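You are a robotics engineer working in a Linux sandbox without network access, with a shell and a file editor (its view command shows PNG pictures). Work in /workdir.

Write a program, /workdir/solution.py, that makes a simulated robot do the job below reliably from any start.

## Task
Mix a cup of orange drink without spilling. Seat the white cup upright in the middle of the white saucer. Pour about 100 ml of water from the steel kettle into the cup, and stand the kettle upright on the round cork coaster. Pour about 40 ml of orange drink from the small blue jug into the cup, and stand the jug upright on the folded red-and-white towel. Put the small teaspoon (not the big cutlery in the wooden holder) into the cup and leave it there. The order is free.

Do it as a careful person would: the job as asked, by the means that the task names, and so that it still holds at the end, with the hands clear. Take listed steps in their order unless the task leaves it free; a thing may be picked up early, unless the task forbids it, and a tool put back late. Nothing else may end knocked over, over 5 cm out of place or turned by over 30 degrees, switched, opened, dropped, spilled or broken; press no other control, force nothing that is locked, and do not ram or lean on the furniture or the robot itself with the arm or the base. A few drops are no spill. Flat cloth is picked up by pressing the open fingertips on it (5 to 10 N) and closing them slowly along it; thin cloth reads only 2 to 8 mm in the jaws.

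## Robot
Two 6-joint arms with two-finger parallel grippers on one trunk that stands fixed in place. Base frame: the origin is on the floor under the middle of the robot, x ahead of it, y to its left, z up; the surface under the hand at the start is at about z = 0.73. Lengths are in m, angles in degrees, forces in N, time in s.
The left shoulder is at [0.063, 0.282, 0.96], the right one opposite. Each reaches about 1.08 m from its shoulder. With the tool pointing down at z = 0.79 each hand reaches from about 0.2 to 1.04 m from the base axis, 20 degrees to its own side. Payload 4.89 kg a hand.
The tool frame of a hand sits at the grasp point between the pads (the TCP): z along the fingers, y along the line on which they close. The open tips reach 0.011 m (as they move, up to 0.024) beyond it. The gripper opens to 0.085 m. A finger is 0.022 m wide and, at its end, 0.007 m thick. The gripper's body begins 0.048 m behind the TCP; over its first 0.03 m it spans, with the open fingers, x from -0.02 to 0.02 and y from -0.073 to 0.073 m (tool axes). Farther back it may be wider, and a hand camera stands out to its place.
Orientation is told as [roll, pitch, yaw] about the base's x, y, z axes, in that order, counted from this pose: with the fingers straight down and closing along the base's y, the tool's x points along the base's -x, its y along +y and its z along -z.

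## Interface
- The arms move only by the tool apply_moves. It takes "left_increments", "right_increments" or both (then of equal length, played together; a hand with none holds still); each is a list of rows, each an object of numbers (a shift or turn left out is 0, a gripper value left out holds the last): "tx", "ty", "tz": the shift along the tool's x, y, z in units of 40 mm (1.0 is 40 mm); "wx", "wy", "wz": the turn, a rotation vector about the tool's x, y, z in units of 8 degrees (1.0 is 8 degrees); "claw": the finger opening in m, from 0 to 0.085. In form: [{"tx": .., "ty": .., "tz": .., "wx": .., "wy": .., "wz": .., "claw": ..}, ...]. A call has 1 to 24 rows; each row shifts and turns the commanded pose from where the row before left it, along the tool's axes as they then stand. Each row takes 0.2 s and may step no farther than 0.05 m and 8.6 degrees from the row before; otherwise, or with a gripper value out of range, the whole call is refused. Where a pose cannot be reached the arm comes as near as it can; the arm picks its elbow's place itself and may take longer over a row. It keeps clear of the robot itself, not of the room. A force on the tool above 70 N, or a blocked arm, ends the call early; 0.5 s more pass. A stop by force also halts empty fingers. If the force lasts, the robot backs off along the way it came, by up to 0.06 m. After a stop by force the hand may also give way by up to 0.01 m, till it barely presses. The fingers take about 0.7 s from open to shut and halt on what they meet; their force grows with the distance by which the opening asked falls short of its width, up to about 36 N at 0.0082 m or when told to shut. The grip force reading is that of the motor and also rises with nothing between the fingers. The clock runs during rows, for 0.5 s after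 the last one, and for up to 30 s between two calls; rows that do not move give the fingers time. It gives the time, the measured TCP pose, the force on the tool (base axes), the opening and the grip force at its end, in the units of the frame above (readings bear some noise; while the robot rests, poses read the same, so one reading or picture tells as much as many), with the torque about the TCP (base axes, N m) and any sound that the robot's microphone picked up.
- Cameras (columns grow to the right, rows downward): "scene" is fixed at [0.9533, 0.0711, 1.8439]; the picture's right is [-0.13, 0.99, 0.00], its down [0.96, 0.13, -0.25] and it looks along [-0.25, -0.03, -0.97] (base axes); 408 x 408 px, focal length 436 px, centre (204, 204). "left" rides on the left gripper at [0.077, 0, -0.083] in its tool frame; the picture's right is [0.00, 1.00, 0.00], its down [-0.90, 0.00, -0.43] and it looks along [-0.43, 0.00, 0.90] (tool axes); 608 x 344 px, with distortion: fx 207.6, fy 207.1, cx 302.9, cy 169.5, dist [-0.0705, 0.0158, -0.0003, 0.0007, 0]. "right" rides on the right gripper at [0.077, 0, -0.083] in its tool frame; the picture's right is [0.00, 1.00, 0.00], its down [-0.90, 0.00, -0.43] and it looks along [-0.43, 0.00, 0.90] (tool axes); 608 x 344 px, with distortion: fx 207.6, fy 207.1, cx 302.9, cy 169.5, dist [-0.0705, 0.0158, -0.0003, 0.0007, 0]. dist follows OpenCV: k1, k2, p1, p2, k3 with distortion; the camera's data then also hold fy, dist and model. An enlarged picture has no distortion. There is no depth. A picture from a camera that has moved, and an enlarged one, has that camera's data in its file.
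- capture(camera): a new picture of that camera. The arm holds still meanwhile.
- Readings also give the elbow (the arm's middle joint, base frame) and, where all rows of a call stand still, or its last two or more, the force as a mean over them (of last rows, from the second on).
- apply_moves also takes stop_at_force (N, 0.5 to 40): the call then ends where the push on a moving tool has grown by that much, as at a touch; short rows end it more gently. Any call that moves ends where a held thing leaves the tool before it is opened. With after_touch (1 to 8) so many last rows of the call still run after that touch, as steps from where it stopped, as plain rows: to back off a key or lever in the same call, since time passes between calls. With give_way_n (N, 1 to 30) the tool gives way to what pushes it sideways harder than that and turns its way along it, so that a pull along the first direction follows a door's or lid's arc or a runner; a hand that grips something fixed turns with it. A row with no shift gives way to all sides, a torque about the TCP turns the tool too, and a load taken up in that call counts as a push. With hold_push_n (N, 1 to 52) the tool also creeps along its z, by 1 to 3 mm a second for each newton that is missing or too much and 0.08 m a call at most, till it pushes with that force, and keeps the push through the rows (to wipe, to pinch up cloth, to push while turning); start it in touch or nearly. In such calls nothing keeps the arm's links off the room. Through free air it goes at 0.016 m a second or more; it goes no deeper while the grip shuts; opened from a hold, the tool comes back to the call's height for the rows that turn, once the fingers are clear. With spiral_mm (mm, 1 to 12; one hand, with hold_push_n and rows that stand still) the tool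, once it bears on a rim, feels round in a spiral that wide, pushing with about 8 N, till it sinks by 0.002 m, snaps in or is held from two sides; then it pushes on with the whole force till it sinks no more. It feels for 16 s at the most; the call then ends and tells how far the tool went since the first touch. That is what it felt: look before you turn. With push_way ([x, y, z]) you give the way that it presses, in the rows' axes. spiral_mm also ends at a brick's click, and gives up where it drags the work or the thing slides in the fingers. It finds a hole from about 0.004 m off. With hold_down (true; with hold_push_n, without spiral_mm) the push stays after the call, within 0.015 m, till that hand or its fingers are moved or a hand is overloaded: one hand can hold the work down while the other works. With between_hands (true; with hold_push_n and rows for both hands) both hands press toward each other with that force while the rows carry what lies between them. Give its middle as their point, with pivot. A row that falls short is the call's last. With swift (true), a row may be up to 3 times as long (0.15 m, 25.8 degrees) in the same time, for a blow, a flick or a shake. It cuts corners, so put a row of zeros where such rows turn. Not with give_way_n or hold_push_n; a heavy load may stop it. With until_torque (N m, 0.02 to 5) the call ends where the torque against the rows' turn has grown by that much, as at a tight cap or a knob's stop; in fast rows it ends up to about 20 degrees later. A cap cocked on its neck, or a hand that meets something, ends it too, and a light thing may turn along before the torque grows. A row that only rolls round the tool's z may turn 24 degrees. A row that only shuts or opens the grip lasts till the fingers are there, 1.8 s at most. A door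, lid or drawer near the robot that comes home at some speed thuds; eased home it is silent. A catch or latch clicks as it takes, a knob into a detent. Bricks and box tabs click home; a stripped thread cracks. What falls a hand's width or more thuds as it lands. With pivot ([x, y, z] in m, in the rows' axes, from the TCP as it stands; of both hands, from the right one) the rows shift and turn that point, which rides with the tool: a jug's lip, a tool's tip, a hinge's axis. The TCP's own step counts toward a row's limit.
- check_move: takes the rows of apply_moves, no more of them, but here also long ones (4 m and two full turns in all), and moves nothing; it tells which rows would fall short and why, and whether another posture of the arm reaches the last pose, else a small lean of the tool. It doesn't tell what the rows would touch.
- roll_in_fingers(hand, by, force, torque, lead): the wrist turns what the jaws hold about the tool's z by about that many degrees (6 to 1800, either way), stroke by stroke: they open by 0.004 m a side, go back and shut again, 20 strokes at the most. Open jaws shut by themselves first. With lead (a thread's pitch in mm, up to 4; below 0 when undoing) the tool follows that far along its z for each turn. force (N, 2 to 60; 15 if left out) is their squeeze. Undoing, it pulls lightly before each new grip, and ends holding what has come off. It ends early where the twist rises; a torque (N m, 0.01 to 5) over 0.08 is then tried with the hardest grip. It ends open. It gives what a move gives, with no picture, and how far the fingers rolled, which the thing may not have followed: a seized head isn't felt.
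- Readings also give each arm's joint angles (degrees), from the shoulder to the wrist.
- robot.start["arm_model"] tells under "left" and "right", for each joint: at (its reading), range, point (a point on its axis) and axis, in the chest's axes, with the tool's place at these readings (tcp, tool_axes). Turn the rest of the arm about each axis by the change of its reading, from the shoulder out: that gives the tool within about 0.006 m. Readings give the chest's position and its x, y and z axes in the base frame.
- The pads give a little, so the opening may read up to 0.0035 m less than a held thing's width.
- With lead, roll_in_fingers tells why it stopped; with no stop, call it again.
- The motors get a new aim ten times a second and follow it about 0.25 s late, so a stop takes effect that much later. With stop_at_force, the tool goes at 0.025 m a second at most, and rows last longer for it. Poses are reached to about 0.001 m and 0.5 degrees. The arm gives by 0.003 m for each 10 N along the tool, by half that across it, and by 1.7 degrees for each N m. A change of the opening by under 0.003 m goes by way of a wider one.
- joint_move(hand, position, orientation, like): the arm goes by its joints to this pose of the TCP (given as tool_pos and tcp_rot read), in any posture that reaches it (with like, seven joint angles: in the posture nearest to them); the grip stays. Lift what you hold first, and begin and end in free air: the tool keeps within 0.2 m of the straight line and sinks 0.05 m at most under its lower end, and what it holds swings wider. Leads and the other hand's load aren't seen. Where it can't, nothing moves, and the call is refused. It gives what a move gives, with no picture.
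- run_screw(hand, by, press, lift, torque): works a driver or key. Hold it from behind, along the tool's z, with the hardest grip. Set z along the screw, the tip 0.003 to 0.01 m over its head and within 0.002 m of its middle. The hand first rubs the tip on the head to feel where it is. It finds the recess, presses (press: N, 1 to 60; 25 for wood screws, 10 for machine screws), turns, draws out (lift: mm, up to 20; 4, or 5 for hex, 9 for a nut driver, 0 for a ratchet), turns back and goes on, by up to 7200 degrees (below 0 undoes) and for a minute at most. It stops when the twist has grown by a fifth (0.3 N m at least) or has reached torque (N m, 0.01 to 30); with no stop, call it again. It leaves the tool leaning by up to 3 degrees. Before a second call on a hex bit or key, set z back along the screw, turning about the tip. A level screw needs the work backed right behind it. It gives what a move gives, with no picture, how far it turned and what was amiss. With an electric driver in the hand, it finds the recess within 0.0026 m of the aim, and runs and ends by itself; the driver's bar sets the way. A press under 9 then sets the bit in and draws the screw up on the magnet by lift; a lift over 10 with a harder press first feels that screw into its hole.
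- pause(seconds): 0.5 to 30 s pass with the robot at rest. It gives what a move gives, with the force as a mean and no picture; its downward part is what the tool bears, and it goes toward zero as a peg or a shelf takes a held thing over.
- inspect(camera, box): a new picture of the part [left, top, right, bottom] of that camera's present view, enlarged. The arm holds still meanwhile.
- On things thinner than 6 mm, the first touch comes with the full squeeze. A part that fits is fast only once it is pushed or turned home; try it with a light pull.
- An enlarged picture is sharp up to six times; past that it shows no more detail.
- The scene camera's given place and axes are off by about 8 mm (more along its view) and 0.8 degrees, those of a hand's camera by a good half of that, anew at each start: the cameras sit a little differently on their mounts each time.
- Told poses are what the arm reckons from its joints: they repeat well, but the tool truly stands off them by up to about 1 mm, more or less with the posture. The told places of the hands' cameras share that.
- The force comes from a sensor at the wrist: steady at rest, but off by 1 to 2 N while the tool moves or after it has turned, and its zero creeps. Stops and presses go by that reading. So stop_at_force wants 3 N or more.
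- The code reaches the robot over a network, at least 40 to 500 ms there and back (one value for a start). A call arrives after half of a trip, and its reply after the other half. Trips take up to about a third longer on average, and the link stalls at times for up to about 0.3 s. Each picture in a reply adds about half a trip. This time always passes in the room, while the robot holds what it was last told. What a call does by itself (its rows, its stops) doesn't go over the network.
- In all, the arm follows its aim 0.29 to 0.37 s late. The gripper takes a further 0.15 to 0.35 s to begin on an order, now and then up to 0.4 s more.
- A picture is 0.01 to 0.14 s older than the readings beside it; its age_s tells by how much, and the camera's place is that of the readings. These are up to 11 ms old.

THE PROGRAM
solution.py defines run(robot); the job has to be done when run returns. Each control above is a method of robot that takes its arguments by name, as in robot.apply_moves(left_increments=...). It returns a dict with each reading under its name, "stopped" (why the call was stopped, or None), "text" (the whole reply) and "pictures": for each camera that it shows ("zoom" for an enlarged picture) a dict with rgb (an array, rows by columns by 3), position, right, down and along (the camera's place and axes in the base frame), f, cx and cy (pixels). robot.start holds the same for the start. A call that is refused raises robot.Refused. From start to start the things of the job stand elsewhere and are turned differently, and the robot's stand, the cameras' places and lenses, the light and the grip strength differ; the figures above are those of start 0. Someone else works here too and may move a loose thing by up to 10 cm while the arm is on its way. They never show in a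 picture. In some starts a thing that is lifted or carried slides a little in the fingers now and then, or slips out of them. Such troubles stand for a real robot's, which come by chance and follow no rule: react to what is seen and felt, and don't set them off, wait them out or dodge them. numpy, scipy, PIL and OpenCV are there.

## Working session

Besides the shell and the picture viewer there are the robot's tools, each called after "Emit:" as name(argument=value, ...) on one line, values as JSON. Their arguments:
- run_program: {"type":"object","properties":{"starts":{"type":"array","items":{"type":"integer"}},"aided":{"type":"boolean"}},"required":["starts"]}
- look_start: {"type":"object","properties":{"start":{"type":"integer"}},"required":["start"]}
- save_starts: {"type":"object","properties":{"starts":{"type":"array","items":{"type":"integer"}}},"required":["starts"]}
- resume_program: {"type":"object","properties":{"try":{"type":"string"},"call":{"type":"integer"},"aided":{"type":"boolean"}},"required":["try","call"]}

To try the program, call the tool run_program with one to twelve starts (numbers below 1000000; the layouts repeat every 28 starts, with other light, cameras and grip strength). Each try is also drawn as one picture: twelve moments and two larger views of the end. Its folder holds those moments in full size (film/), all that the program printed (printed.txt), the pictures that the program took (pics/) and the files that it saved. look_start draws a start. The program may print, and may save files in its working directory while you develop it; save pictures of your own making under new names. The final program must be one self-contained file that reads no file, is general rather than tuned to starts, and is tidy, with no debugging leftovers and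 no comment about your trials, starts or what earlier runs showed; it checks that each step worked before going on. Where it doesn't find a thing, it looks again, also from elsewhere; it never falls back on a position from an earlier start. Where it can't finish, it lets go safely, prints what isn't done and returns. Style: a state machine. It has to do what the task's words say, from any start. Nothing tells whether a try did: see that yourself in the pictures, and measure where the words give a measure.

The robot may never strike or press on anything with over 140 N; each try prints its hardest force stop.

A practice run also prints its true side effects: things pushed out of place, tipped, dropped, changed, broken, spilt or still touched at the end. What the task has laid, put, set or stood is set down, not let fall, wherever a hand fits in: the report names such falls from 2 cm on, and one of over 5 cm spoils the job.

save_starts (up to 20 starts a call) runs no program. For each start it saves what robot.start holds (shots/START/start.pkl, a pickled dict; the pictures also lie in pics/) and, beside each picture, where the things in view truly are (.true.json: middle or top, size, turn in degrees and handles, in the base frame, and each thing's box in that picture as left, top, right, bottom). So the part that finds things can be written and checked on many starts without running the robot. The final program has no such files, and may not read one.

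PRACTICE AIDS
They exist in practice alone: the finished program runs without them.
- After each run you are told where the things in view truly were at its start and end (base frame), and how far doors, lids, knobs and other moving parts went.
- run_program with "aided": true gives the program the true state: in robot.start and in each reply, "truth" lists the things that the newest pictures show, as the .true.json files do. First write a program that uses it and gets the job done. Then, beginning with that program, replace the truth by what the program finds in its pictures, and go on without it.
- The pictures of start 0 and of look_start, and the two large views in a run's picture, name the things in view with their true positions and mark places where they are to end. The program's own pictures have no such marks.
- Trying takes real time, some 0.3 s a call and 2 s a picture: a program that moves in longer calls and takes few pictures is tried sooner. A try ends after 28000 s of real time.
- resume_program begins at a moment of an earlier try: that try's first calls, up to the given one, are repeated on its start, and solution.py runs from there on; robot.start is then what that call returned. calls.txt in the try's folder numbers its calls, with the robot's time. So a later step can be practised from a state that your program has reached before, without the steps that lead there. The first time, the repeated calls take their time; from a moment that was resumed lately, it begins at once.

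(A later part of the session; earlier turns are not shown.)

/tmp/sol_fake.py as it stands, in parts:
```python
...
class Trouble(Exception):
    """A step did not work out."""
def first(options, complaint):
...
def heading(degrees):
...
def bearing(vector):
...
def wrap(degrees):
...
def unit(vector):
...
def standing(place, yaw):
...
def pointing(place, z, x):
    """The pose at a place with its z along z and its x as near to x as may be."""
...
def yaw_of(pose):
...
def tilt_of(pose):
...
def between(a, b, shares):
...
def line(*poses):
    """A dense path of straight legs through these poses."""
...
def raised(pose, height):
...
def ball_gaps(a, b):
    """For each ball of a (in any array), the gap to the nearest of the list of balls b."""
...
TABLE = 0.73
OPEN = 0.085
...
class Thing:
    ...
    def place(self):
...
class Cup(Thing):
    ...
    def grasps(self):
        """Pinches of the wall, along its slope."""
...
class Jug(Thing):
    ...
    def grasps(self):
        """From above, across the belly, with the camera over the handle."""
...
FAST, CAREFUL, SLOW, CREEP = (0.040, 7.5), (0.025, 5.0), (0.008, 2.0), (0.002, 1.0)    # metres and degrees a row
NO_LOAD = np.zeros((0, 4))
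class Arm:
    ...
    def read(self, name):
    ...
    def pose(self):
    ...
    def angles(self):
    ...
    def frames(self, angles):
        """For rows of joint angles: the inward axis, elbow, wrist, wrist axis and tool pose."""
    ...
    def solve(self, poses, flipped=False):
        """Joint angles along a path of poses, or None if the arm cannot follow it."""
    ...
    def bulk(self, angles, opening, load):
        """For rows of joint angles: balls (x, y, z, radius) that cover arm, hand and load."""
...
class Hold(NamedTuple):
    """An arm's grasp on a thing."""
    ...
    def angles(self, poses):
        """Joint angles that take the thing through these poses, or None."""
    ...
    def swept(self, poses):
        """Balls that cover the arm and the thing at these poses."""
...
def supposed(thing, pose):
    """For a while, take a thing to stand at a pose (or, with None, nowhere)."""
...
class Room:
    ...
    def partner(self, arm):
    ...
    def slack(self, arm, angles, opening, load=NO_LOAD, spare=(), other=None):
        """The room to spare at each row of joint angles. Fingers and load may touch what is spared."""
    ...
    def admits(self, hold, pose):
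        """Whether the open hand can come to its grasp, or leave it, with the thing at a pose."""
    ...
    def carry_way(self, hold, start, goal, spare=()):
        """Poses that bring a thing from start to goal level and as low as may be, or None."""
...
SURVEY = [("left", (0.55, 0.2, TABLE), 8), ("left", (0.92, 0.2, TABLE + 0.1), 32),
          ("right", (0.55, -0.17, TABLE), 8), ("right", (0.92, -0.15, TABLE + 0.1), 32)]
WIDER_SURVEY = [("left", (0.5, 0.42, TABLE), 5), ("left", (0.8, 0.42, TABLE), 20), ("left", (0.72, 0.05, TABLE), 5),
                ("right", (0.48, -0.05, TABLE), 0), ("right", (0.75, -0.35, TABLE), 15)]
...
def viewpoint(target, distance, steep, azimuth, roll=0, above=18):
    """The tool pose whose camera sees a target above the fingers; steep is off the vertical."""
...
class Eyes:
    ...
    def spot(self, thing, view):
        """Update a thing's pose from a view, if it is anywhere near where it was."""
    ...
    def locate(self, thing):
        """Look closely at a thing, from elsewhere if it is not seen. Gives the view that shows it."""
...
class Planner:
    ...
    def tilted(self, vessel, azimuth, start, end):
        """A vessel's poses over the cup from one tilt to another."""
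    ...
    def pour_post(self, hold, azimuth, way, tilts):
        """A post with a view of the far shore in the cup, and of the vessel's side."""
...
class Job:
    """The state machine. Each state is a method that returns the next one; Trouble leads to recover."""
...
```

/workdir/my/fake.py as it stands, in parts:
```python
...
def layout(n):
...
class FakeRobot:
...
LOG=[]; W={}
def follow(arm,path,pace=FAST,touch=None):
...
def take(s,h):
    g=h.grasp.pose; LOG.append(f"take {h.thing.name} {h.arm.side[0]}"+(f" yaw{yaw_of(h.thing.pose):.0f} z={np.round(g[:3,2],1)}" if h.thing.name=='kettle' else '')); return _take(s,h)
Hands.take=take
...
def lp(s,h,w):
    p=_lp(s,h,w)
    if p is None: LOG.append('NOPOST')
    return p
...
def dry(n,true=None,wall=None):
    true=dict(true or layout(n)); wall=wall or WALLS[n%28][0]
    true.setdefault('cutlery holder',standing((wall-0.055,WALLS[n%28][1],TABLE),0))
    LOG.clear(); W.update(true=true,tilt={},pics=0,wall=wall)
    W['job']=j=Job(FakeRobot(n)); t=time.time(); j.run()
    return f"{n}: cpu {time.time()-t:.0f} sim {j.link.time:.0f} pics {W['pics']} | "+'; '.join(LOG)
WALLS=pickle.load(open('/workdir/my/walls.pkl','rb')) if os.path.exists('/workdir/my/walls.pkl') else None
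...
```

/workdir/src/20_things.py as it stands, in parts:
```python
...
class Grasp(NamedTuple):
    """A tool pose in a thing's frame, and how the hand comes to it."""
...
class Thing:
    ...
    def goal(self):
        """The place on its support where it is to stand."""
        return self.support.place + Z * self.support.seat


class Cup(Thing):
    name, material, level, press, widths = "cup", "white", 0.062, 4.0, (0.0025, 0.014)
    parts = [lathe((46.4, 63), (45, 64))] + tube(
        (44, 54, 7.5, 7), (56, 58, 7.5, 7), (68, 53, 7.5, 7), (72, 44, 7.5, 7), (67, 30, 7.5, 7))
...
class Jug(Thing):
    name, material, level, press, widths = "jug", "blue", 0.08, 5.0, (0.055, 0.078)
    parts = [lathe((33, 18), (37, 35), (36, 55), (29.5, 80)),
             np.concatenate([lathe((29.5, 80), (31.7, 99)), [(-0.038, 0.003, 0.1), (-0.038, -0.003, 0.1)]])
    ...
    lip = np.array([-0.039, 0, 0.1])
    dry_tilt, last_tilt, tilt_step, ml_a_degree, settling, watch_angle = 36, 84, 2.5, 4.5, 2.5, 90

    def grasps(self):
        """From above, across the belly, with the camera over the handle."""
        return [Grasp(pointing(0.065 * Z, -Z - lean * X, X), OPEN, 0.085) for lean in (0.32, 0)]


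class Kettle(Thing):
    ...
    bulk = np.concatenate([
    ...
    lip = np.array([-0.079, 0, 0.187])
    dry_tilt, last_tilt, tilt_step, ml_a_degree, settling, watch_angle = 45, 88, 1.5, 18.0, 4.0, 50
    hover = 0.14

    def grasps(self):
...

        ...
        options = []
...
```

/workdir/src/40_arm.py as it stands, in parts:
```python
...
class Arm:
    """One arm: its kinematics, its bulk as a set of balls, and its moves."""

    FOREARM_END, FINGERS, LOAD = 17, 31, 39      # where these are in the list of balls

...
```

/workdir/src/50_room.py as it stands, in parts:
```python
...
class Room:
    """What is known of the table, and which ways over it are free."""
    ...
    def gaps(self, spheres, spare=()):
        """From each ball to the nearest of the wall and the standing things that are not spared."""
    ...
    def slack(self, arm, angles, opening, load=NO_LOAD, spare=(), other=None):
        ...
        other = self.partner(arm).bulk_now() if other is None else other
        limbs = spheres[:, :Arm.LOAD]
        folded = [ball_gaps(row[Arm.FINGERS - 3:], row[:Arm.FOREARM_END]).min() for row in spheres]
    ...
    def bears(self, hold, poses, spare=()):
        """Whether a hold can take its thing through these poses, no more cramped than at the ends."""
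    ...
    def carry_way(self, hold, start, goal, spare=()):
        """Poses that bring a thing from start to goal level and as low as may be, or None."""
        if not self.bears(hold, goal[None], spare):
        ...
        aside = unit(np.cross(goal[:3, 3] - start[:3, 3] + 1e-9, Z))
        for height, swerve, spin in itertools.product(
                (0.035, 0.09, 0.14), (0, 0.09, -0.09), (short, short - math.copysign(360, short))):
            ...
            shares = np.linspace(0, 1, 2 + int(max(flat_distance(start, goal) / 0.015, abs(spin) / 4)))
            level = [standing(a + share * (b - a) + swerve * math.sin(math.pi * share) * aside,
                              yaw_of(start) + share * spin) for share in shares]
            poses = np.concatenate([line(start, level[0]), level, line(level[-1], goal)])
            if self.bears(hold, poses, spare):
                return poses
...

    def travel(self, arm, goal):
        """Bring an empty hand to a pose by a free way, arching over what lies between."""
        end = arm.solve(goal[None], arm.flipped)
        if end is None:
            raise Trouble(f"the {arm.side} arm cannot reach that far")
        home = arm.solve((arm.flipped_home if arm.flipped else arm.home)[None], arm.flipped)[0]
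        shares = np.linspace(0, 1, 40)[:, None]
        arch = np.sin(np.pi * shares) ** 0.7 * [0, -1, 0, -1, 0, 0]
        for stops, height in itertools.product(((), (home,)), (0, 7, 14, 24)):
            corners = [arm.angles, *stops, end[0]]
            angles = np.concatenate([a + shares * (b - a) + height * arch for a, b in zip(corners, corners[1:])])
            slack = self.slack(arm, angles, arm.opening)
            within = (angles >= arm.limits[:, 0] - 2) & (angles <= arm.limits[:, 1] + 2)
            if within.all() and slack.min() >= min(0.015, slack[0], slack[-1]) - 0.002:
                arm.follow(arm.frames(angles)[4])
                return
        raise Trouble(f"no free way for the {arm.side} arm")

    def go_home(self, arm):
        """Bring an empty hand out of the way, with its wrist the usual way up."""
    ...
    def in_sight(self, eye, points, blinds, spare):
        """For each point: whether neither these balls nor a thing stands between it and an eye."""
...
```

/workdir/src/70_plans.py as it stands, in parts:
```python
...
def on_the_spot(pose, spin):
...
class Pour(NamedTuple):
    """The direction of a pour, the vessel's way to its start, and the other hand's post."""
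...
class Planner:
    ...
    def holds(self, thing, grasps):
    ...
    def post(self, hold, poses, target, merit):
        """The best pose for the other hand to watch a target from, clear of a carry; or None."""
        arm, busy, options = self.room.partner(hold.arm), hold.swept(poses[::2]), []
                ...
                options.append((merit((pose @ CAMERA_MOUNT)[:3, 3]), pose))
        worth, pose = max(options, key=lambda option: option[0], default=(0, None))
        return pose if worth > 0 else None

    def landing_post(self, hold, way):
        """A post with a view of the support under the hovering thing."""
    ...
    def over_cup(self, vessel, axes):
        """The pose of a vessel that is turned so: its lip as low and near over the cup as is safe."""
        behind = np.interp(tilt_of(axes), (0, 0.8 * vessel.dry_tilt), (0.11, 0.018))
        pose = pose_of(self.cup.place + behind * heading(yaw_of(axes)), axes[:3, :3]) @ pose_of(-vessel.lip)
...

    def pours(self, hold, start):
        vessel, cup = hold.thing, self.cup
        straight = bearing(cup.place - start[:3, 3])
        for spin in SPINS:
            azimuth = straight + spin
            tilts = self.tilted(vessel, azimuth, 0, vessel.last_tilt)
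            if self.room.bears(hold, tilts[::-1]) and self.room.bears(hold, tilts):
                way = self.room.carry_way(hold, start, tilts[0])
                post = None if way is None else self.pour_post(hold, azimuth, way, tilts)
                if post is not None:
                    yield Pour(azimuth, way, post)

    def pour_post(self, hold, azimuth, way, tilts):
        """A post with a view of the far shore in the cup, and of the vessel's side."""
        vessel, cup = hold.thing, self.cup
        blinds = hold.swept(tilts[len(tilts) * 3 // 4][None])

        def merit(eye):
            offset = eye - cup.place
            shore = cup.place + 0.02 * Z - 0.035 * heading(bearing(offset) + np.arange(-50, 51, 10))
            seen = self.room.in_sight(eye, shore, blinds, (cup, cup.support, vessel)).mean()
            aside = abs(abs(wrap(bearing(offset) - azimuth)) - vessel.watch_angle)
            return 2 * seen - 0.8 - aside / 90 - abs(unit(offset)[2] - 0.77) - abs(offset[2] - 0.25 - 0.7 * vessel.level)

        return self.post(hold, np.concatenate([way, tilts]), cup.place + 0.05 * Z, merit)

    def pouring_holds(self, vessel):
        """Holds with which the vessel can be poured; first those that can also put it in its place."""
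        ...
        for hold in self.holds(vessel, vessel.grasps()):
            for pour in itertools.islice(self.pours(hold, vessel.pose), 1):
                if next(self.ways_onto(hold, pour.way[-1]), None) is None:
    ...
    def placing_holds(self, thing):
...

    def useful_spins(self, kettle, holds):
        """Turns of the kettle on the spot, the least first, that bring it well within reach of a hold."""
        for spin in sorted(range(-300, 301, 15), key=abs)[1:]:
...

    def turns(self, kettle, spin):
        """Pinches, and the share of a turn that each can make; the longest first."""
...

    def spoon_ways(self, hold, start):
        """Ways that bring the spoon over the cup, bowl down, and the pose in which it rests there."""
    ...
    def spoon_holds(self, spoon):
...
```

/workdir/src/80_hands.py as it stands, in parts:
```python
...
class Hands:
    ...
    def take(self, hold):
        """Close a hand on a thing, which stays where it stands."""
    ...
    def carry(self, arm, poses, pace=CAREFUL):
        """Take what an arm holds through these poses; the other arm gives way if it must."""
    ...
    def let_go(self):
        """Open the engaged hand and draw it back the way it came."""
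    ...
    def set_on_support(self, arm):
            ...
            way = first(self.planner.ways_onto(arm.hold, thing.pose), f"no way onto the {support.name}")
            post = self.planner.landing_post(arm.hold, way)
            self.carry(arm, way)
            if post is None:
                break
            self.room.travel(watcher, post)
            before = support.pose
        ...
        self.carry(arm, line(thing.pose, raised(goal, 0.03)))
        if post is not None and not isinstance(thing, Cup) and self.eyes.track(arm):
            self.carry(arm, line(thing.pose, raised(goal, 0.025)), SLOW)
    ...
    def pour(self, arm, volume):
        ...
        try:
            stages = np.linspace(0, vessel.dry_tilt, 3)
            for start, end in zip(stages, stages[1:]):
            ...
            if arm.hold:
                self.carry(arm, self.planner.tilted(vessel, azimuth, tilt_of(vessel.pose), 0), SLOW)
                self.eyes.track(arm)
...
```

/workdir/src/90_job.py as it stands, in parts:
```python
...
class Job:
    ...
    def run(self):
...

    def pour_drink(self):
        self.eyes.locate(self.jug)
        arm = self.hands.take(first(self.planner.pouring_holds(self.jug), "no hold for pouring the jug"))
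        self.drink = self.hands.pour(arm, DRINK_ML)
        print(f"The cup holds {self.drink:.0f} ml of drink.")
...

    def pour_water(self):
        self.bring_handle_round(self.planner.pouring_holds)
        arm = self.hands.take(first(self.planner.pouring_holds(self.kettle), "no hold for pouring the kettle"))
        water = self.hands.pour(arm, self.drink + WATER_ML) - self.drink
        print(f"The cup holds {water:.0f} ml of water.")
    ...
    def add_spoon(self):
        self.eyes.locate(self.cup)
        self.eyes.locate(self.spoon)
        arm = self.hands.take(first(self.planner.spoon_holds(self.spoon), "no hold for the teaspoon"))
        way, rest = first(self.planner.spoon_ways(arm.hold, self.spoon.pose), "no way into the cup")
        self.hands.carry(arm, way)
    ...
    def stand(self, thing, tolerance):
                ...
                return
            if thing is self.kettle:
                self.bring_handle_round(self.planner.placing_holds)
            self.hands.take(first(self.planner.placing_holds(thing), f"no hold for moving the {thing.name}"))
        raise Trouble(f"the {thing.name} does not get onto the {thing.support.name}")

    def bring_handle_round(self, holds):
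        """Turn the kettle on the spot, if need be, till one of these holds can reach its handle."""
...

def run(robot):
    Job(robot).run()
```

```bash
cd /workdir && cat > my/t_sv.py <<'E'
import sys; sys.argv=['x']
exec(open('/workdir/my/fake.py').read().split("if __name__")[0])
print=builtins.print
np.set_printoptions(precision=3,suppress=True,linewidth=150)
j=Job(FakeRobot(0))
for side,t,steep in SURVEY+WIDER_SURVEY:
    arm=j.eyes.arms[side]; t=np.array(t)
    for more in (0,8,16):
        p=viewpoint(t,0.55,steep+more,bearing(t-arm.base),0,14); q=arm.solve(p[None])
        print(side,t,steep+more,p[:3,3],p[:3,2],None if q is None else (q[0].round(),j.room.slack(arm,q,OPEN,other=j.room.partner(arm).bulk_at_home)))
arm=j.room.arms[0]; s=arm.bulk_at_home; print(ball_gaps(s[28:],s[:17]))
E
python my/t_sv.py
```

```text
left [0.55 0.2  0.73] 8 [0.546 0.202 1.187] [-0.057  0.026 -0.998] (array([ 10.,   6.,  77.,  79.,  91., -14.]), array([-0.057]))
left [0.55 0.2  0.73] 16 [0.488 0.228 1.182] [ 0.07  -0.031 -0.997] (array([  7.,  -8.,  93.,  89.,  89., -17.]), array([-0.057]))
left [0.55 0.2  0.73] 24 [0.431 0.253 1.168] [ 0.196 -0.088 -0.977] (array([  2., -22., 108.,  97.,  85., -22.]), array([-0.057]))
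left [0.92 0.2  0.83] 32 [0.736 0.247 1.245] [ 0.338 -0.086 -0.937] (array([  2.,  16.,  64., 100.,  86., -12.]), array([-0.057]))
left [0.92 0.2  0.83] 40 [0.681 0.261 1.215] [ 0.461 -0.118 -0.88 ] (array([ -0.,   4.,  87., 118.,  83., -13.]), array([-0.057]))
left [0.92 0.2  0.83] 48 [0.632 0.274 1.177] [ 0.575 -0.147 -0.805] (array([ -3.,  -6., 106., 135.,  80., -14.]), array([-0.057]))
right [ 0.55 -0.17  0.73] 8 [ 0.546 -0.172  1.187] [-0.056 -0.029 -0.998] (array([ 13.,   8.,  75.,  79.,  91., -14.]), array([-0.057]))
right [ 0.55 -0.17  0.73] 16 [ 0.489 -0.201  1.182] [ 0.068  0.035 -0.997] (array([ 10.,  -6.,  91.,  89.,  89., -17.]), array([-0.057]))
right [ 0.55 -0.17  0.73] 24 [ 0.434 -0.229  1.168] [ 0.191  0.098 -0.977] (array([  6., -20., 106.,  98.,  86., -21.]), array([-0.057]))
right [ 0.92 -0.15  0.83] 32 [ 0.738 -0.207  1.245] [ 0.332  0.104 -0.937] (array([  5.,  18.,  61.,  99.,  86., -12.]), array([-0.057]))
right [ 0.92 -0.15  0.83] 40 [ 0.685 -0.224  1.215] [ 0.454  0.142 -0.88 ] (array([  3.,   6.,  84., 118.,  83., -13.]), array([-0.057]))
right [ 0.92 -0.15  0.83] 48 [ 0.636 -0.239  1.177] [ 0.566  0.178 -0.805] (array([  1.,  -4., 104., 135.,  80., -14.]), array([-0.057]))
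left [0.5  0.42 0.73] 5 [0.519 0.42  1.187] [-0.115 -0.    -0.993] (array([-16.,  -3.,  85.,  76.,  92., -16.]), array([-0.057]))
left [0.5  0.42 0.73] 13 [0.455 0.42  1.185] [ 0.024  0.    -1.   ] (array([-20., -17.,  98.,  83.,  90., -20.]), array([-0.057]))
left [0.5  0.42 0.73] 21 [0.392 0.42  1.174] [ 0.163  0.    -0.987] (array([-27., -32., 110.,  87.,  86., -27.]), array([-0.057]))
left [0.8  0.42 0.73] 20 [0.7   0.42  1.176] [ 0.146  0.    -0.989] (array([-13.,  14.,  72.,  94.,  88., -13.]), array([-0.057]))
left [0.8  0.42 0.73] 28 [0.639 0.42  1.158] [ 0.282  0.    -0.959] (array([-15.,   1.,  93., 109.,  86., -15.]), array([-0.057]))
left [0.8  0.42 0.73] 36 [0.581 0.42  1.131] [ 0.413  0.    -0.911] (array([-19., -11., 110., 123.,  82., -17.]), array([-0.057]))
left [0.72 0.05 0.73] 5 [0.737 0.041 1.187] [-0.1    0.056 -0.993] None
left [0.72 0.05 0.73] 13 [0.681 0.072 1.185] [ 0.021 -0.012 -1.   ] (array([ 18.,  30.,  46.,  77.,  90., -11.]), array([-0.057]))
left [0.72 0.05 0.73] 21 [0.626 0.103 1.174] [ 0.142 -0.08  -0.987] (array([ 17.,  14.,  72.,  95.,  88., -13.]), array([-0.057]))
right [ 0.48 -0.05  0.73] 0 [ 0.524 -0.011  1.183] [-0.151 -0.133 -0.98 ] (array([ 30.,  24.,  52.,  65.,  92., -11.]), array([-0.057]))
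right [ 0.48 -0.05  0.73] 8 [ 0.476 -0.053  1.187] [-0.047 -0.042 -0.998] (array([ 28.,   9.,  73.,  78.,  91., -14.]), array([-0.057]))
right [ 0.48 -0.05  0.73] 16 [ 0.429 -0.095  1.182] [ 0.057  0.051 -0.997] (array([ 25.,  -5.,  90.,  89.,  89., -16.]), array([-0.057]))
right [ 0.75 -0.35  0.73] 15 [ 0.69  -0.356  1.183] [ 0.059  0.006 -0.998] (array([ -7.,  16.,  67.,  86.,  89., -12.]), array([-0.057]))
right [ 0.75 -0.35  0.73] 23 [ 0.628 -0.362  1.17 ] [ 0.197  0.02  -0.98 ] (array([ -9.,   2.,  87., 101.,  87., -15.]), array([-0.057]))
right [ 0.75 -0.35  0.73] 31 [ 0.568 -0.369  1.149] [ 0.33   0.034 -0.943] (array([-12., -10., 105., 113.,  84., -17.]), array([-0.057]))
[0.12  0.139 0.096 0.233 0.213 0.19  0.167 0.248 0.231 0.21  0.186]
```

```bash
cd /workdir && python - <<'E'
def sub(f,a,b):
    s=open(f).read(); assert a in s,(f,a); open(f,'w').write(s.replace(a,b))
sub('src/50_room.py',"limbs = spheres[:, :Arm.LOAD]","limbs = spheres[:, Arm.ELBOW:Arm.LOAD]")
sub('src/40_arm.py',"FOREARM_END, FINGERS, LOAD = 17, 31, 39 ","ELBOW, FOREARM_END, FINGERS, LOAD = 6, 17, 31, 39 ")
sub('my/fake.py',"+'; '.join(LOG)","+'; '.join(f'{k}'+(f' x{len(list(g))}' if k[0]=='!' else '') for k,g in itertools.groupby(l for l in LOG if 'Not done' not in l))+(' FAIL' if any('Not done' in l for l in LOG) else '')")
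E
export OMP_NUM_THREADS=1 OPENBLAS_NUM_THREADS=1 && (timeout 500 python my/fake.py 0 1 2 3 4 5 6 > /tmp/a.txt 2>&1 & timeout 500 python my/fake.py 7 8 9 10 11 12 13 > /tmp/b.txt 2>&1; wait); cat /tmp/a.txt /tmp/b.txt | cut -c1-520
```

```text
0: cpu 6 sim 459 pics 121 | take cup l; take jug l; az-111 eye21/44/0.40; take kettle r yaw-12 z=[ 0.5  0.2 -0.8]; take kettle r yaw-57 z=[0. 1. 0.]; az101 eye49/36/0.39; take teaspoon l
1: cpu 6 sim 482 pics 121 | take cup l; take jug l; az47 eye-122/44/0.34; take kettle l yaw14 z=[ 0.5 -0.2 -0.8]; take kettle l yaw44 z=[-0. -1. -0.]; az-138 eye48/44/0.40; take teaspoon l
2: cpu 11 sim 386 pics 114 | take cup l; take jug l; az32 eye-107/44/0.40; take kettle r yaw-199 z=[-0. -1. -0.]; az0 eye60/36/0.39; !! park_kettle: no free way for the right arm x1; !! recover: no free way for the right arm x5 FAIL
3: cpu 4 sim 561 pics 145 | take cup l; take jug l; az37 eye-112/43/0.29; take kettle r yaw-69 z=[0. 1. 0.]; az127 eye-52/36/0.39; !! add_spoon: no hold for the teaspoon x5 FAIL
4: cpu 4 sim 438 pics 119 | take cup l; take jug l; az46 eye-121/44/0.34; take kettle r yaw-269 z=[-0. -1. -0.]; az-2 eye62/28/0.36; take teaspoon l
5: cpu 4 sim 429 pics 119 | take cup l; take jug l; az38 eye-113/43/0.29; take kettle r yaw-250 z=[-0. -1. -0.]; az0 eye60/36/0.39; take teaspoon l
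6: cpu 3 sim 395 pics 56 | take cup l; !! pour_drink: no hold for pouring the jug x5; take jug r; take kettle r yaw-79 z=[0. 1. 0.]; take teaspoon l FAIL
7: cpu 5 sim 429 pics 119 | take cup l; take jug l; az39 eye-99/43/0.29; take kettle r yaw-265 z=[-0. -1. -0.]; az-10 eye70/35/0.33; take teaspoon l
8: cpu 12 sim 547 pics 118 | take cup l; take jug l; az-114 eye39/44/0.34; take kettle r yaw88 z=[-0. -1. -0.]; !! pour_water: no free way for the right arm x1; take kettle r yaw88 z=[-0. -1. -0.]; !! pour_water: no free way for the right arm x1; take kettle r yaw88 z=[-0. -1. -0.]; !! pour_water: no free way for the right arm x1; take kettle r yaw88 z=[-0. -1. -0.]; !! pour_water: no free way for the right arm x1; take kettle r yaw88 z=[-0. -1. -0.]; !! pour_water: no free way for the right arm x1; take kettle r y
9: cpu 6 sim 389 pics 56 | take cup l; !! pour_drink: no hold for pouring the jug x5; take jug r; take kettle r yaw-101 z=[0. 1. 0.]; take teaspoon l FAIL
10: cpu 9 sim 472 pics 121 | take cup l; take jug l; az-120 eye45/44/0.34; take kettle r yaw89 z=[ 0.2 -0.6 -0.8]; take kettle r yaw-241 z=[-0. -1. -0.]; az-10 eye85/36/0.39; take teaspoon l
11: cpu 7 sim 543 pics 118 | take cup l; take jug l; az-104 eye14/44/0.40; !! pour_water: no pinch can turn the kettle x5; !! park_kettle: no pinch can turn the kettle x5; take teaspoon l FAIL
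12: cpu 6 sim 466 pics 121 | take cup l; take jug l; az-115 eye25/44/0.40; take kettle r yaw-15 z=[ 0.5  0.2 -0.8]; take kettle r yaw-60 z=[0. 1. 0.]; az109 eye56/36/0.39; take teaspoon l
13: cpu 5 sim 440 pics 119 | take cup r; take jug l; az-112 eye22/44/0.40; take kettle r yaw-95 z=[0. 1. 0.]; az104 eye46/36/0.39; take teaspoon l
```

```bash
cd /workdir && cat > my/t_why.py <<'E'
import sys; A=sys.argv[1:]; sys.argv=['x']
exec(open('/workdir/my/fake.py').read().split("if __name__")[0])
print=builtins.print
np.set_printoptions(precision=3,suppress=True,linewidth=170)
def setup(n,seated=True):
    j=Job(FakeRobot(n)); L=layout(n); wall=WALLS[n%28][0]; L['cutlery holder']=standing((wall-0.055,WALLS[n%28][1],TABLE),0)
    for t in j.room.things: t.pose=L[t.name]
    j.room.floor=TABLE; j.room.wall=wall
    if seated: j.cup.pose=standing(j.cup.goal,yaw_of(j.cup.pose))
    return j
def why(j,hold,poses,spare=()):
    q=hold.angles(poses)
    if q is None:
        k=[hold.angles(p[None]) is not None for p in poses]
        return 'ik'+(''.join('.' if o else 'x' for o in k[::max(1,len(k)//6)]))
    with supposed(hold.thing,None):
        s=j.room.slack(hold.arm,q,hold.thing.widths[1],hold.load,(*spare,*j.room.flat_things),j.room.partner(hold.arm).bulk_at_home)
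    return 'ok' if s.min()>-0.002 else f'c{s.min()*1000:.0f}@{s.argmin()}'
if A and A[0]=='jug':
  for n in map(int,A[1:]):
    j=setup(n); print(n,'jug',j.jug.place[:2],round(yaw_of(j.jug.pose)),'cup',j.cup.place[:2],'kettle',j.kettle.place[:2])
    for arm in j.room.arms:
        for g in j.jug.grasps()[:1]:
            h=Hold(arm,j.jug,g); r=[]
            for az in range(-180,180,30):
                t=j.planner.tilted(j.jug,az,0,j.jug.last_tilt); w=why(j,h,t)
                if w=='ok':
                    way=j.room.carry_way(h,j.jug.pose,t[0]); w='noway' if way is None else 'nopost' if j.planner.pour_post(h,az,way,t) is None else 'OK'
                r.append(f'{az}:{w}')
            print(' ',arm.side,j.room.admits(h,j.jug.pose),' '.join(r))
E
python my/t_why.py jug 6 9 0 1 12
```

```text
6 jug [ 0.672 -0.001] -25 cup [0.821 0.214] kettle [ 0.897 -0.041]
  left False -180:ikxxxxxx -150:ikx..... -120:noway -90:c-29@29 -60:ik.....x -30:ik.....x 0:ik.....x 30:ik.....x 60:noway 90:c-37@1 120:ikx..... 150:ikx.....
  right False -180:ikxxxxxx -150:ikxxxxxx -120:ikxxxxx. -90:ikxxxxxx -60:ikxxxxxx -30:ikxxxxxx 0:ik..xxxx 30:ik..xxxx 60:ik..xxxx 90:ik.xxxxx 120:ikxxxxxx 150:ikxxxxxx
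9 jug [ 0.734 -0.091] -83 cup [0.862 0.181] kettle [ 0.981 -0.042]
  left False -180:ikxxxxxx -150:ikxx.... -120:ikx..... -90:c-30@29 -60:ik....xx -30:ik....xx 0:ik....xx 30:ik....xx 60:ik...... 90:ikx..... 120:ikxx.... 150:ikxx....
  right True -180:ikxxxxxx -150:ikxxxxxx -120:ikxxxxx. -90:ikxxxxxx -60:ikxxxxxx -30:ikxxxxxx 0:ik..xxxx 30:ik..xxxx 60:ik..xxxx 90:ik.xxxxx 120:ikxxxxxx 150:ikxxxxxx
0 jug [ 0.554 -0.022] 82 cup [0.855 0.222] kettle [ 0.92  -0.107]
  left True -180:ikxxxxxx -150:ikx..... -120:OK -90:c-27@29 -60:ik.....x -30:ik....xx 0:ik....xx 30:ik.....x 60:ik...... 90:c-20@0 120:ikx..... 150:ikxx....
  right True -180:ikxxxxxx -150:ikxxxxxx -120:ikxxxxxx -90:ikxxxxxx -60:ikxxxxxx -30:ikxxxxxx 0:ik.xxxxx 30:ik..xxxx 60:ik..xxxx 90:ik.xxxxx 120:ikxxxxxx 150:ikxxxxxx
1 jug [ 0.591 -0.008] -220 cup [0.726 0.245] kettle [ 0.856 -0.011]
  left True -180:ikxxxxxx -150:OK -120:OK -90:c-29@29 -60:c-17@29 -30:OK 0:OK 30:OK 60:nopost 90:nopost 120:c-75@0 150:noway
  right True -180:ikxxxx.. -150:ikxxxxxx -120:ikxxx... -90:ikxxxx.. -60:ikxxxxx. -30:ik.xxxxx 0:ik..xxxx 30:ik..xxxx 60:ik..xxxx 90:ik..xxxx 120:ik.xxxxx 150:ikxxxxxx
12 jug [0.634 0.083] -110 cup [0.815 0.147] kettle [ 0.933 -0.186]
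  left True -180:ikxx...x -150:ikx..... -120:OK -90:c-32@29 -60:ik.....x -30:ik....xx 0:ik.....x 30:ik.....x 60:nopost 90:nopost 120:ikx..... 150:ikxx....
  right True -180:ikxxxx.. -150:ikxxxxxx -120:ikxxxx.. -90:ikxxxx.. -60:ikxxxxxx -30:ik..xxxx 0:ik..xxxx 30:ik..xxxx 60:ik..xxxx 90:ik..xxxx 120:ikxxxxxx 150:ikxxxxx.
```

```bash
cd /workdir && python - <<'E'
def sub(f,a,b):
    s=open(f).read(); assert a in s,(f,a); open(f,'w').write(s.replace(a,b))
sub('src/20_things.py','''    dry_tilt, last_tilt, tilt_step, ml_a_degree, settling, watch_angle = 36, 84, 2.5, 4.5, 2.5, 90
''','''    first_tilt, dry_tilt, last_tilt, tilt_step = 18, 40, 76, 2.5
    ml_a_degree, settling, watch_angle = 4.5, 2.5, 90
''')
sub('src/20_things.py','''    dry_tilt, last_tilt, tilt_step, ml_a_degree, settling, watch_angle = 45, 88, 1.5, 18.0, 4.0, 50
    hover = 0.14
''','''    first_tilt, dry_tilt, last_tilt, tilt_step = 0, 45, 84, 1.5
    ml_a_degree, settling, watch_angle = 18.0, 4.0, 50
    hover = 0.14
''')
sub('src/20_things.py','''for lean in (0.32, 0)]
''','''for lean in (0.32, 0.16)]

    def pinches(self):
        """Upright grasps, to turn it with."""
        return [Grasp(pointing(0.068 * Z, -Z, side * X), OPEN, 0.085) for side in (1, -1)]
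''')
sub('src/50_room.py','''        for height, swerve, spin in itertools.product(''','''        leans = [np.linalg.inv(standing(pose[:3, 3], yaw_of(pose))) @ pose for pose in (start, goal)]
        for height, swerve, spin in itertools.product(''')
sub('src/50_room.py',"level and as low as may be","as low as may be")
sub('src/50_room.py','''            level = [standing(a + share * (b - a) + swerve * math.sin(math.pi * share) * aside,
                              yaw_of(start) + share * spin) for share in shares]
            poses = np.concatenate([line(start, level[0]), level, line(level[-1], goal)])
''','''            across = [standing(a + share * (b - a) + swerve * math.sin(math.pi * share) * aside,
                               yaw_of(start) + share * spin) for share in shares] @ between(*leans, shares)
            poses = np.concatenate([line(start, across[0]), across, line(across[-1], goal)])
''')
sub('src/70_plans.py',"(0, 0.8 * vessel.dry_tilt), (0.11, 0.018))","(0, 0.9 * vessel.dry_tilt), (0.085, 0.018))")
s=open('src/70_plans.py').read()
a=s.index("    def pours(self"); b=s.index("    def pouring_holds")
s=s[:a]+'''    def pours(self, hold, start):
        vessel, options = hold.thing, []
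        for azimuth in range(-180, 180, 12):
            tilts = self.tilted(vessel, azimuth, vessel.first_tilt, vessel.last_tilt)
            if self.room.bears(hold, tilts[::-1]) and self.room.bears(hold, tilts):
                way = self.room.carry_way(hold, start, tilts[0])
                if way is not None:
                    worth, post = self.pour_post(hold, azimuth, way, tilts)
                    options.append((worth - len(way) / 400, Pour(azimuth, way, post)))
        return [pour for worth, pour in sorted(options, key=lambda option: -option[0]) if worth > 0]

    def pour_post(self, hold, azimuth, way, tilts):
        """A post with a view of the far shore in the cup, and of the vessel's side."""
        vessel, cup = hold.thing, self.cup
        blinds = hold.swept(tilts[len(tilts) * 5 // 6][None])

        def merit(eye):
            offset = eye - cup.place
            shore = cup.place + 0.02 * Z - 0.035 * heading(bearing(offset) + np.arange(-50, 51, 10))
            seen = self.room.in_sight(eye, shore, blinds, (cup, cup.support, vessel)).mean()
            aside = abs(abs(wrap(bearing(offset) - azimuth)) - vessel.watch_angle)
            return 2 * seen - 0.8 - aside / 90 - abs(unit(offset)[2] - 0.77) - abs(offset[2] - 0.25 - 0.7 * vessel.level)

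        return self.post(hold, np.concatenate([way, tilts]), cup.place + 0.05 * Z, merit)

'''+s[b:]
s=s.replace('''        worth, pose = max(options, key=lambda option: option[0], default=(0, None))
        return pose if worth > 0 else None
''','''        return max(options, key=lambda option: option[0], default=(0, None))
''').replace('''The best pose for the other hand to watch a target from, clear of a carry; or None.''','''The merit and the pose of the best place for the other hand to watch from, clear of a carry.''')
s=s.replace("for pour in itertools.islice(self.pours(hold, vessel.pose), 1):","for pour in self.pours(hold, vessel.pose)[:1]:")
s=s.replace("def useful_spins(self, kettle, holds)","def useful_spins(self, vessel, holds)").replace("def turns(self, kettle, spin)","def turns(self, vessel, spin)").replace("Turns of the kettle","Turns of a vessel")
a=s.index("    def useful_spins"); b=s.index("    def spoon_ways")
s=s[:a]+s[a:b].replace("kettle","vessel")+s[b:]
open('src/70_plans.py','w').write(s)
sub('src/80_hands.py','''            post = self.planner.landing_post(arm.hold, way)
            self.carry(arm, way)
            if post is None:
                break
''','''            worth, post = self.planner.landing_post(arm.hold, way)
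            self.carry(arm, way)
            if worth <= 0:
                break
''')
sub('src/80_hands.py',"if post is not None and not","if worth > 0 and not")
sub('src/80_hands.py',"stages = np.linspace(0, vessel.dry_tilt, 3)","stages = np.linspace(vessel.first_tilt, vessel.dry_tilt, 3)")
sub('src/80_hands.py',"tilt_of(vessel.pose), 0), SLOW)","tilt_of(vessel.pose), vessel.first_tilt), SLOW)")
s=open('src/90_job.py').read()
s=s.replace('''        self.eyes.locate(self.jug)
        arm = self.hands.take(first(self.planner.pouring_holds(self.jug), "no hold for pouring the jug"))
''','''        arm = self.take(self.jug, self.planner.pouring_holds)
''').replace('''        self.bring_handle_round(self.planner.pouring_holds)
        arm = self.hands.take(first(self.planner.pouring_holds(self.kettle), "no hold for pouring the kettle"))
''','''        arm = self.take(self.kettle, self.planner.pouring_holds)
''').replace('''        self.eyes.locate(self.spoon)
        arm = self.hands.take(first(self.planner.spoon_holds(self.spoon), "no hold for the teaspoon"))
''','''        self.eyes.locate(self.spoon)
        arm = self.take(self.spoon, self.planner.spoon_holds)
''').replace('''            if thing is self.kettle:
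                self.bring_handle_round(self.planner.placing_holds)
            self.hands.take(first(self.planner.placing_holds(thing), f"no hold for moving the {thing.name}"))
''','''            self.take(thing, self.planner.placing_holds)
''').replace('''    def pour_drink(self):
''','''    def pour_drink(self):
        self.eyes.locate(self.jug)
''').replace('''    def pour_water(self):
''','''    def pour_water(self):
        self.eyes.locate(self.kettle)
''')
a=s.index("    def bring_handle_round"); b=s.index("def run(robot)")
s=s[:a]+'''    def take(self, thing, holds):
        """Take a thing by the best of these holds; if none reaches it, first turn it on the spot."""
        for _ in range(5):
            for hold in holds(thing):
                return self.hands.take(hold)
            spin = first(self.planner.useful_spins(thing, holds), f"no hold reaches the {thing.name}")
            pinch, angle = first(self.planner.turns(thing, spin), f"no pinch can turn the {thing.name}")
            self.hands.carry(self.hands.take(pinch), on_the_spot(thing.pose, angle), SLOW)
            self.hands.let_go()
            self.eyes.locate(thing)
        raise Trouble(f"the {thing.name} does not turn")


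'''+s[b:]
open('src/90_job.py','w').write(s)
sub('src/20_things.py','''        return self.support.place + Z * self.support.seat
''','''        return self.support.place + Z * self.support.seat

    def pinches(self):
        """Grasps with which it can be turned on the spot."""
        return self.grasps()
''')
sub('src/20_things.py','''        """Upright grasps, to turn it with."""
''','')
sub('my/fake.py',"if p is None: LOG","if p[0]<=0: LOG")
sub('my/fake.py',"if h.thing.name=='kettle' else","if h.thing.name in('kettle','jug') else")
sub('my/fake.py','''yaw{yaw_of(h.thing.pose):.0f} z={np.round(g[:3,2],1)}"''','''y{wrap(yaw_of(h.thing.pose)):.0f} "+','.join(f'{v*10:.0f}' for v in g[:3,2])''')
sub('my/fake.py','f"take {h.thing.name}','f"{h.thing.name}')
E
cat > my/t_tr.py <<'E'
import sys; A=sys.argv[1:]; sys.argv=['x']
exec(open('/workdir/my/fake.py').read().split("if __name__")[0])
np.set_printoptions(precision=3,suppress=True,linewidth=170)
_t=Room.travel
def tr(s,arm,goal):
    try: return _t(s,arm,goal)
    except Trouble:
        e=arm.solve(goal[None],arm.flipped)[0]; builtins.print('from',arm.angles.round(),arm.pose[:3,3],arm.pose[:3,2],'to',e.round(),goal[:3,3],goal[:3,2])
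        q=np.linspace(arm.angles,e,12); sp=arm.bulk(q,arm.opening,NO_LOAD); builtins.print(s.slack(arm,q,arm.opening),s.gaps(sp).min(1),s.gaps(sp).argmin(1),arm.frames(q)[4][:,:3,3].T,sep='\n'); sys.exit()
Room.travel=tr
builtins.print(dry(int(A[0])))
E
export OMP_NUM_THREADS=1 OPENBLAS_NUM_THREADS=1; python my/t_tr.py 2 & python my/t_tr.py 8; wait
```

```text
from [-34.  -6. 108.  12. -56.  -0.] [ 0.66 -0.5   1.2 ] [1. 0. 0.] to [  28.   51.   79.   40. -120.   -0.] [ 0.798 -0.019  0.875] [ 0.999 -0.035  0.   ]
[ 0.151  0.145  0.139  0.132  0.125  0.117  0.105  0.066  0.027 -0.004 -0.017  0.019]
[ 0.257  0.263  0.27   0.252  0.205  0.157  0.113  0.074  0.035  0.004 -0.009  0.027]
[ 0  0  0 35 37 37 37 38 29 33 31 31]
[[ 0.66   0.696  0.731  0.763  0.791  0.815  0.832  0.842  0.844  0.837  0.822  0.798]
 [-0.5   -0.482 -0.457 -0.425 -0.387 -0.344 -0.295 -0.242 -0.187 -0.131 -0.074 -0.019]
 [ 1.2    1.185  1.167  1.146  1.121  1.094  1.064  1.031  0.995  0.957  0.917  0.875]]
from [  26.   35.  111.   56. -116.   -0.] [ 0.661 -0.1    0.881] [ 1. -0.  0.] to [-34.  -6. 108.  12. -56.  -0.] [ 0.66 -0.5   1.2 ] [1. 0. 0.]
[ 0.019 -0.007 -0.024  0.001  0.021  0.051  0.087  0.124  0.133  0.14   0.146  0.151]
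[ 0.027  0.001 -0.016  0.009  0.029  0.059  0.095  0.132  0.168  0.207  0.245  0.273]
[31 35 33 29 29 28 28 38 38 37 37  0]
[[ 0.661  0.689  0.711  0.728  0.739  0.743  0.741  0.734  0.722  0.705  0.684  0.66 ]
 [-0.1   -0.136 -0.174 -0.215 -0.256 -0.298 -0.339 -0.378 -0.414 -0.447 -0.476 -0.5  ]
 [ 0.881  0.912  0.943  0.974  1.005  1.035  1.065  1.094  1.122  1.149  1.175  1.2  ]]
```

```bash
cd /workdir && python - <<'E'
s=open('src/50_room.py').read()
a=s.index("    def travel("); b=s.index("    def go_home")
s=s[:a]+'''    def travel(self, arm, goal):
        """Bring an empty hand to a pose by a free way, over what lies between."""
        end, up, home, down = (arm.solve(pose[None], arm.flipped) for pose in (
            goal, raised(arm.pose, 0.16), arm.flipped_home if arm.flipped else arm.home, raised(goal, 0.16)))
        if end is None:
            raise Trouble(f"the {arm.side} arm cannot reach that far")
        shares = np.linspace(0, 1, 30)[:, None]
        arch = np.sin(np.pi * shares) ** 0.7 * [0, -1, 0, -1, 0, 0]
        for stops, height in itertools.product(((), (up,), (down,), (up, down), (up, home, down)), (0, 7, 14, 24)):
            corners = [arm.angles, *(stop for stop in stops if stop is not None), end]
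            angles = np.concatenate([a + shares * (b - a) + height * arch for a, b in zip(corners, corners[1:])])
            slack = self.slack(arm, angles, arm.opening)
            within = (angles >= arm.limits[:, 0] - 2) & (angles <= arm.limits[:, 1] + 2)
            if within.all() and slack.min() >= min(0.015, slack[0], slack[-1]) - 0.002:
                arm.follow(arm.frames(angles)[4])
                return
        raise Trouble(f"no free way for the {arm.side} arm")

'''+s[b:]
open('src/50_room.py','w').write(s)
E
cat > my/all.sh <<'E'
export OMP_NUM_THREADS=1 OPENBLAS_NUM_THREADS=1
(timeout 560 python my/fake.py $(seq 0 13) > /tmp/a.txt 2>&1 & timeout 560 python my/fake.py $(seq 14 27) > /tmp/b.txt 2>&1; wait); cat /tmp/a.txt /tmp/b.txt | cut -c1-330
E
bash my/all.sh
```

```text
0: cpu 11 sim 454 pics 119 | cup l; jug l y82 -3,-0,-10; az-132 eye42/44/0.34; kettle r y-12 5,2,-8; kettle r y-57 0,10,0; az96 eye54/36/0.39; teaspoon l
1: cpu 26 sim 473 pics 119 | cup l; jug l y140 -3,-0,-10; az12 eye-87/43/0.29; kettle l y14 5,-2,-8; kettle l y44 -0,-10,-0; az-84 eye-51/36/0.39; teaspoon l
2: cpu 99 sim 448 pics 119 | cup l; jug l y-46 -0,-0,-10; jug l y-106 -3,-0,-10; az-24 eye-66/29/0.49; kettle r y161 -0,-10,-0; az0 eye60/36/0.39; teaspoon l
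3: cpu 18 sim 550 pics 143 | cup l; jug l y43 -3,-0,-10; az-168 eye93/43/0.29; kettle r y-69 0,10,0; az132 eye48/36/0.39; !! add_spoon: no pinch can turn the teaspoon x5 FAIL
4: cpu 16 sim 439 pics 117 | cup l; jug l y-152 -3,-0,-10; az-168 eye93/43/0.29; kettle r y91 -0,-10,-0; az0 eye60/28/0.36; teaspoon l
5: cpu 23 sim 417 pics 117 | cup l; jug l y24 -3,-0,-10; az0 eye-90/44/0.34; kettle r y110 -0,-10,-0; az0 eye60/36/0.39; teaspoon l
6: cpu 39 sim 454 pics 119 | cup l; jug r y-25 -0,-0,-10; jug l y35 -3,-0,-10; az-96 eye6/44/0.40; kettle r y-79 0,10,0; az84 eye51/36/0.39; teaspoon l
7: cpu 18 sim 434 pics 117 | cup l; jug l y138 -3,-0,-10; az-180 eye90/43/0.29; kettle r y95 -0,-10,-0; az-12 eye72/43/0.29; teaspoon l
8: cpu 14 sim 420 pics 117 | cup l; jug l y59 -3,-0,-10; az-72 eye-78/44/0.34; kettle r y88 -0,-10,-0; az0 eye60/35/0.33; teaspoon l
9: cpu 30 sim 457 pics 119 | cup l; jug r y-83 -0,-0,-10; jug l y-143 -3,-0,-10; az-120 eye30/44/0.40; kettle r y-101 0,10,0; az84 eye51/36/0.39; teaspoon l
10: cpu 15 sim 441 pics 117 | cup l; jug r y-131 -3,-0,-10; az144 eye-69/43/0.29; NOPOST; kettle r y89 2,-6,-8; kettle r y119 -0,-10,-0; az-12 eye87/36/0.39; teaspoon l
11: cpu 19 sim 527 pics 111 | cup l; jug l y1 -3,-0,-10; az-132 eye42/44/0.34; !! pour_water: no pinch can turn the kettle x5; !! park_kettle: no pinch can turn the kettle x5; teaspoon l FAIL
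12: cpu 16 sim 464 pics 119 | cup l; jug l y-110 -3,-0,-10; az156 eye99/44/0.40; kettle r y-15 5,2,-8; kettle r y-60 0,10,0; az84 eye51/36/0.39; teaspoon r
13: cpu 10 sim 430 pics 117 | cup r; jug l y167 -3,-0,-10; az-132 eye42/44/0.34; kettle r y-95 0,10,0; az84 eye51/36/0.39; teaspoon l
14: cpu 14 sim 424 pics 117 | cup l; jug l y-93 -3,-0,-10; az-60 eye-45/29/0.49; kettle r y125 -0,-10,-0; az0 eye60/28/0.36; teaspoon l
15: cpu 22 sim 445 pics 119 | cup l; jug l y-72 -3,-0,-10; az12 eye-87/43/0.29; kettle r y-23 5,4,-8; kettle r y-68 0,10,0; az84 eye51/36/0.39; teaspoon l
16: cpu 9 sim 435 pics 117 | cup l; jug l y-98 -3,-0,-10; az-120 eye30/44/0.40; kettle r y-103 0,10,0; az84 eye51/36/0.39; teaspoon l
17: cpu 16 sim 449 pics 117 | cup l; jug l y-58 -3,-0,-10; az-156 eye66/44/0.40; kettle r y97 -0,-10,-0; az0 eye60/28/0.36; teaspoon l
18: cpu 7 sim 430 pics 117 | cup l; jug l y-146 -3,-0,-10; az-132 eye42/44/0.34; kettle r y-94 0,10,0; az108 eye57/36/0.39; teaspoon l
19: cpu 27 sim 534 pics 111 | cup l; jug l y19 -3,-0,-10; az-168 eye93/44/0.34; !! pour_water: no pinch can turn the kettle x5; !! park_kettle: no pinch can turn the kettle x5; teaspoon l FAIL
20: cpu 21 sim 534 pics 125 | cup l; jug l y-1 -0,-0,-10; jug l y14 -3,-0,-10; az-168 eye78/44/0.40; kettle l y-174 0,0,-10; kettle l y-144 0,10,0; az36 eye-111/44/0.34; kettle l y-144 0,2,-10; kettle r y-99 0,10,0; teaspoon l
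21: cpu 12 sim 443 pics 117 | cup l; jug r y-176 -3,-0,-10; az-48 eye108/43/0.29; NOPOST; kettle r y-12 3,0,-10; kettle r y-42 0,10,0; az84 eye51/36/0.39; teaspoon l
22: cpu 10 sim 431 pics 117 | cup l; jug r y-33 -3,-0,-10; az132 eye-72/43/0.29; NOPOST; kettle r y-95 0,0,-10; kettle r y-110 0,10,0; az84 eye51/36/0.39; teaspoon l
23: cpu 8 sim 414 pics 115 | cup l; jug r y151 -3,-0,-10; az132 eye-57/44/0.34; NOPOST; kettle r y-80 0,10,0; az84 eye51/36/0.39; teaspoon l
24: cpu 14 sim 457 pics 119 | cup l; jug l y25 -3,-0,-10; az-144 eye54/44/0.34; kettle r y-173 -3,0,-9; kettle r y-113 0,10,0; az84 eye51/36/0.39; teaspoon l
25: cpu 28 sim 446 pics 117 | cup l; jug r y-83 -3,-0,-10; az-180 eye-90/43/0.29; NOPOST; kettle r y-40 5,4,-8; kettle r y-70 0,10,0; az144 eye51/36/0.39; teaspoon l
26: cpu 21 sim 459 pics 119 | cup l; jug l y-95 -3,-0,-10; az-168 eye78/44/0.34; kettle r y132 0,-2,-10; kettle r y147 -0,-10,-0; az0 eye60/28/0.36; teaspoon l
27: cpu 18 sim 427 pics 117 | cup l; jug l y39 -3,-0,-10; az12 eye-87/43/0.29; kettle r y-75 0,10,0; az84 eye51/36/0.39; teaspoon l
```

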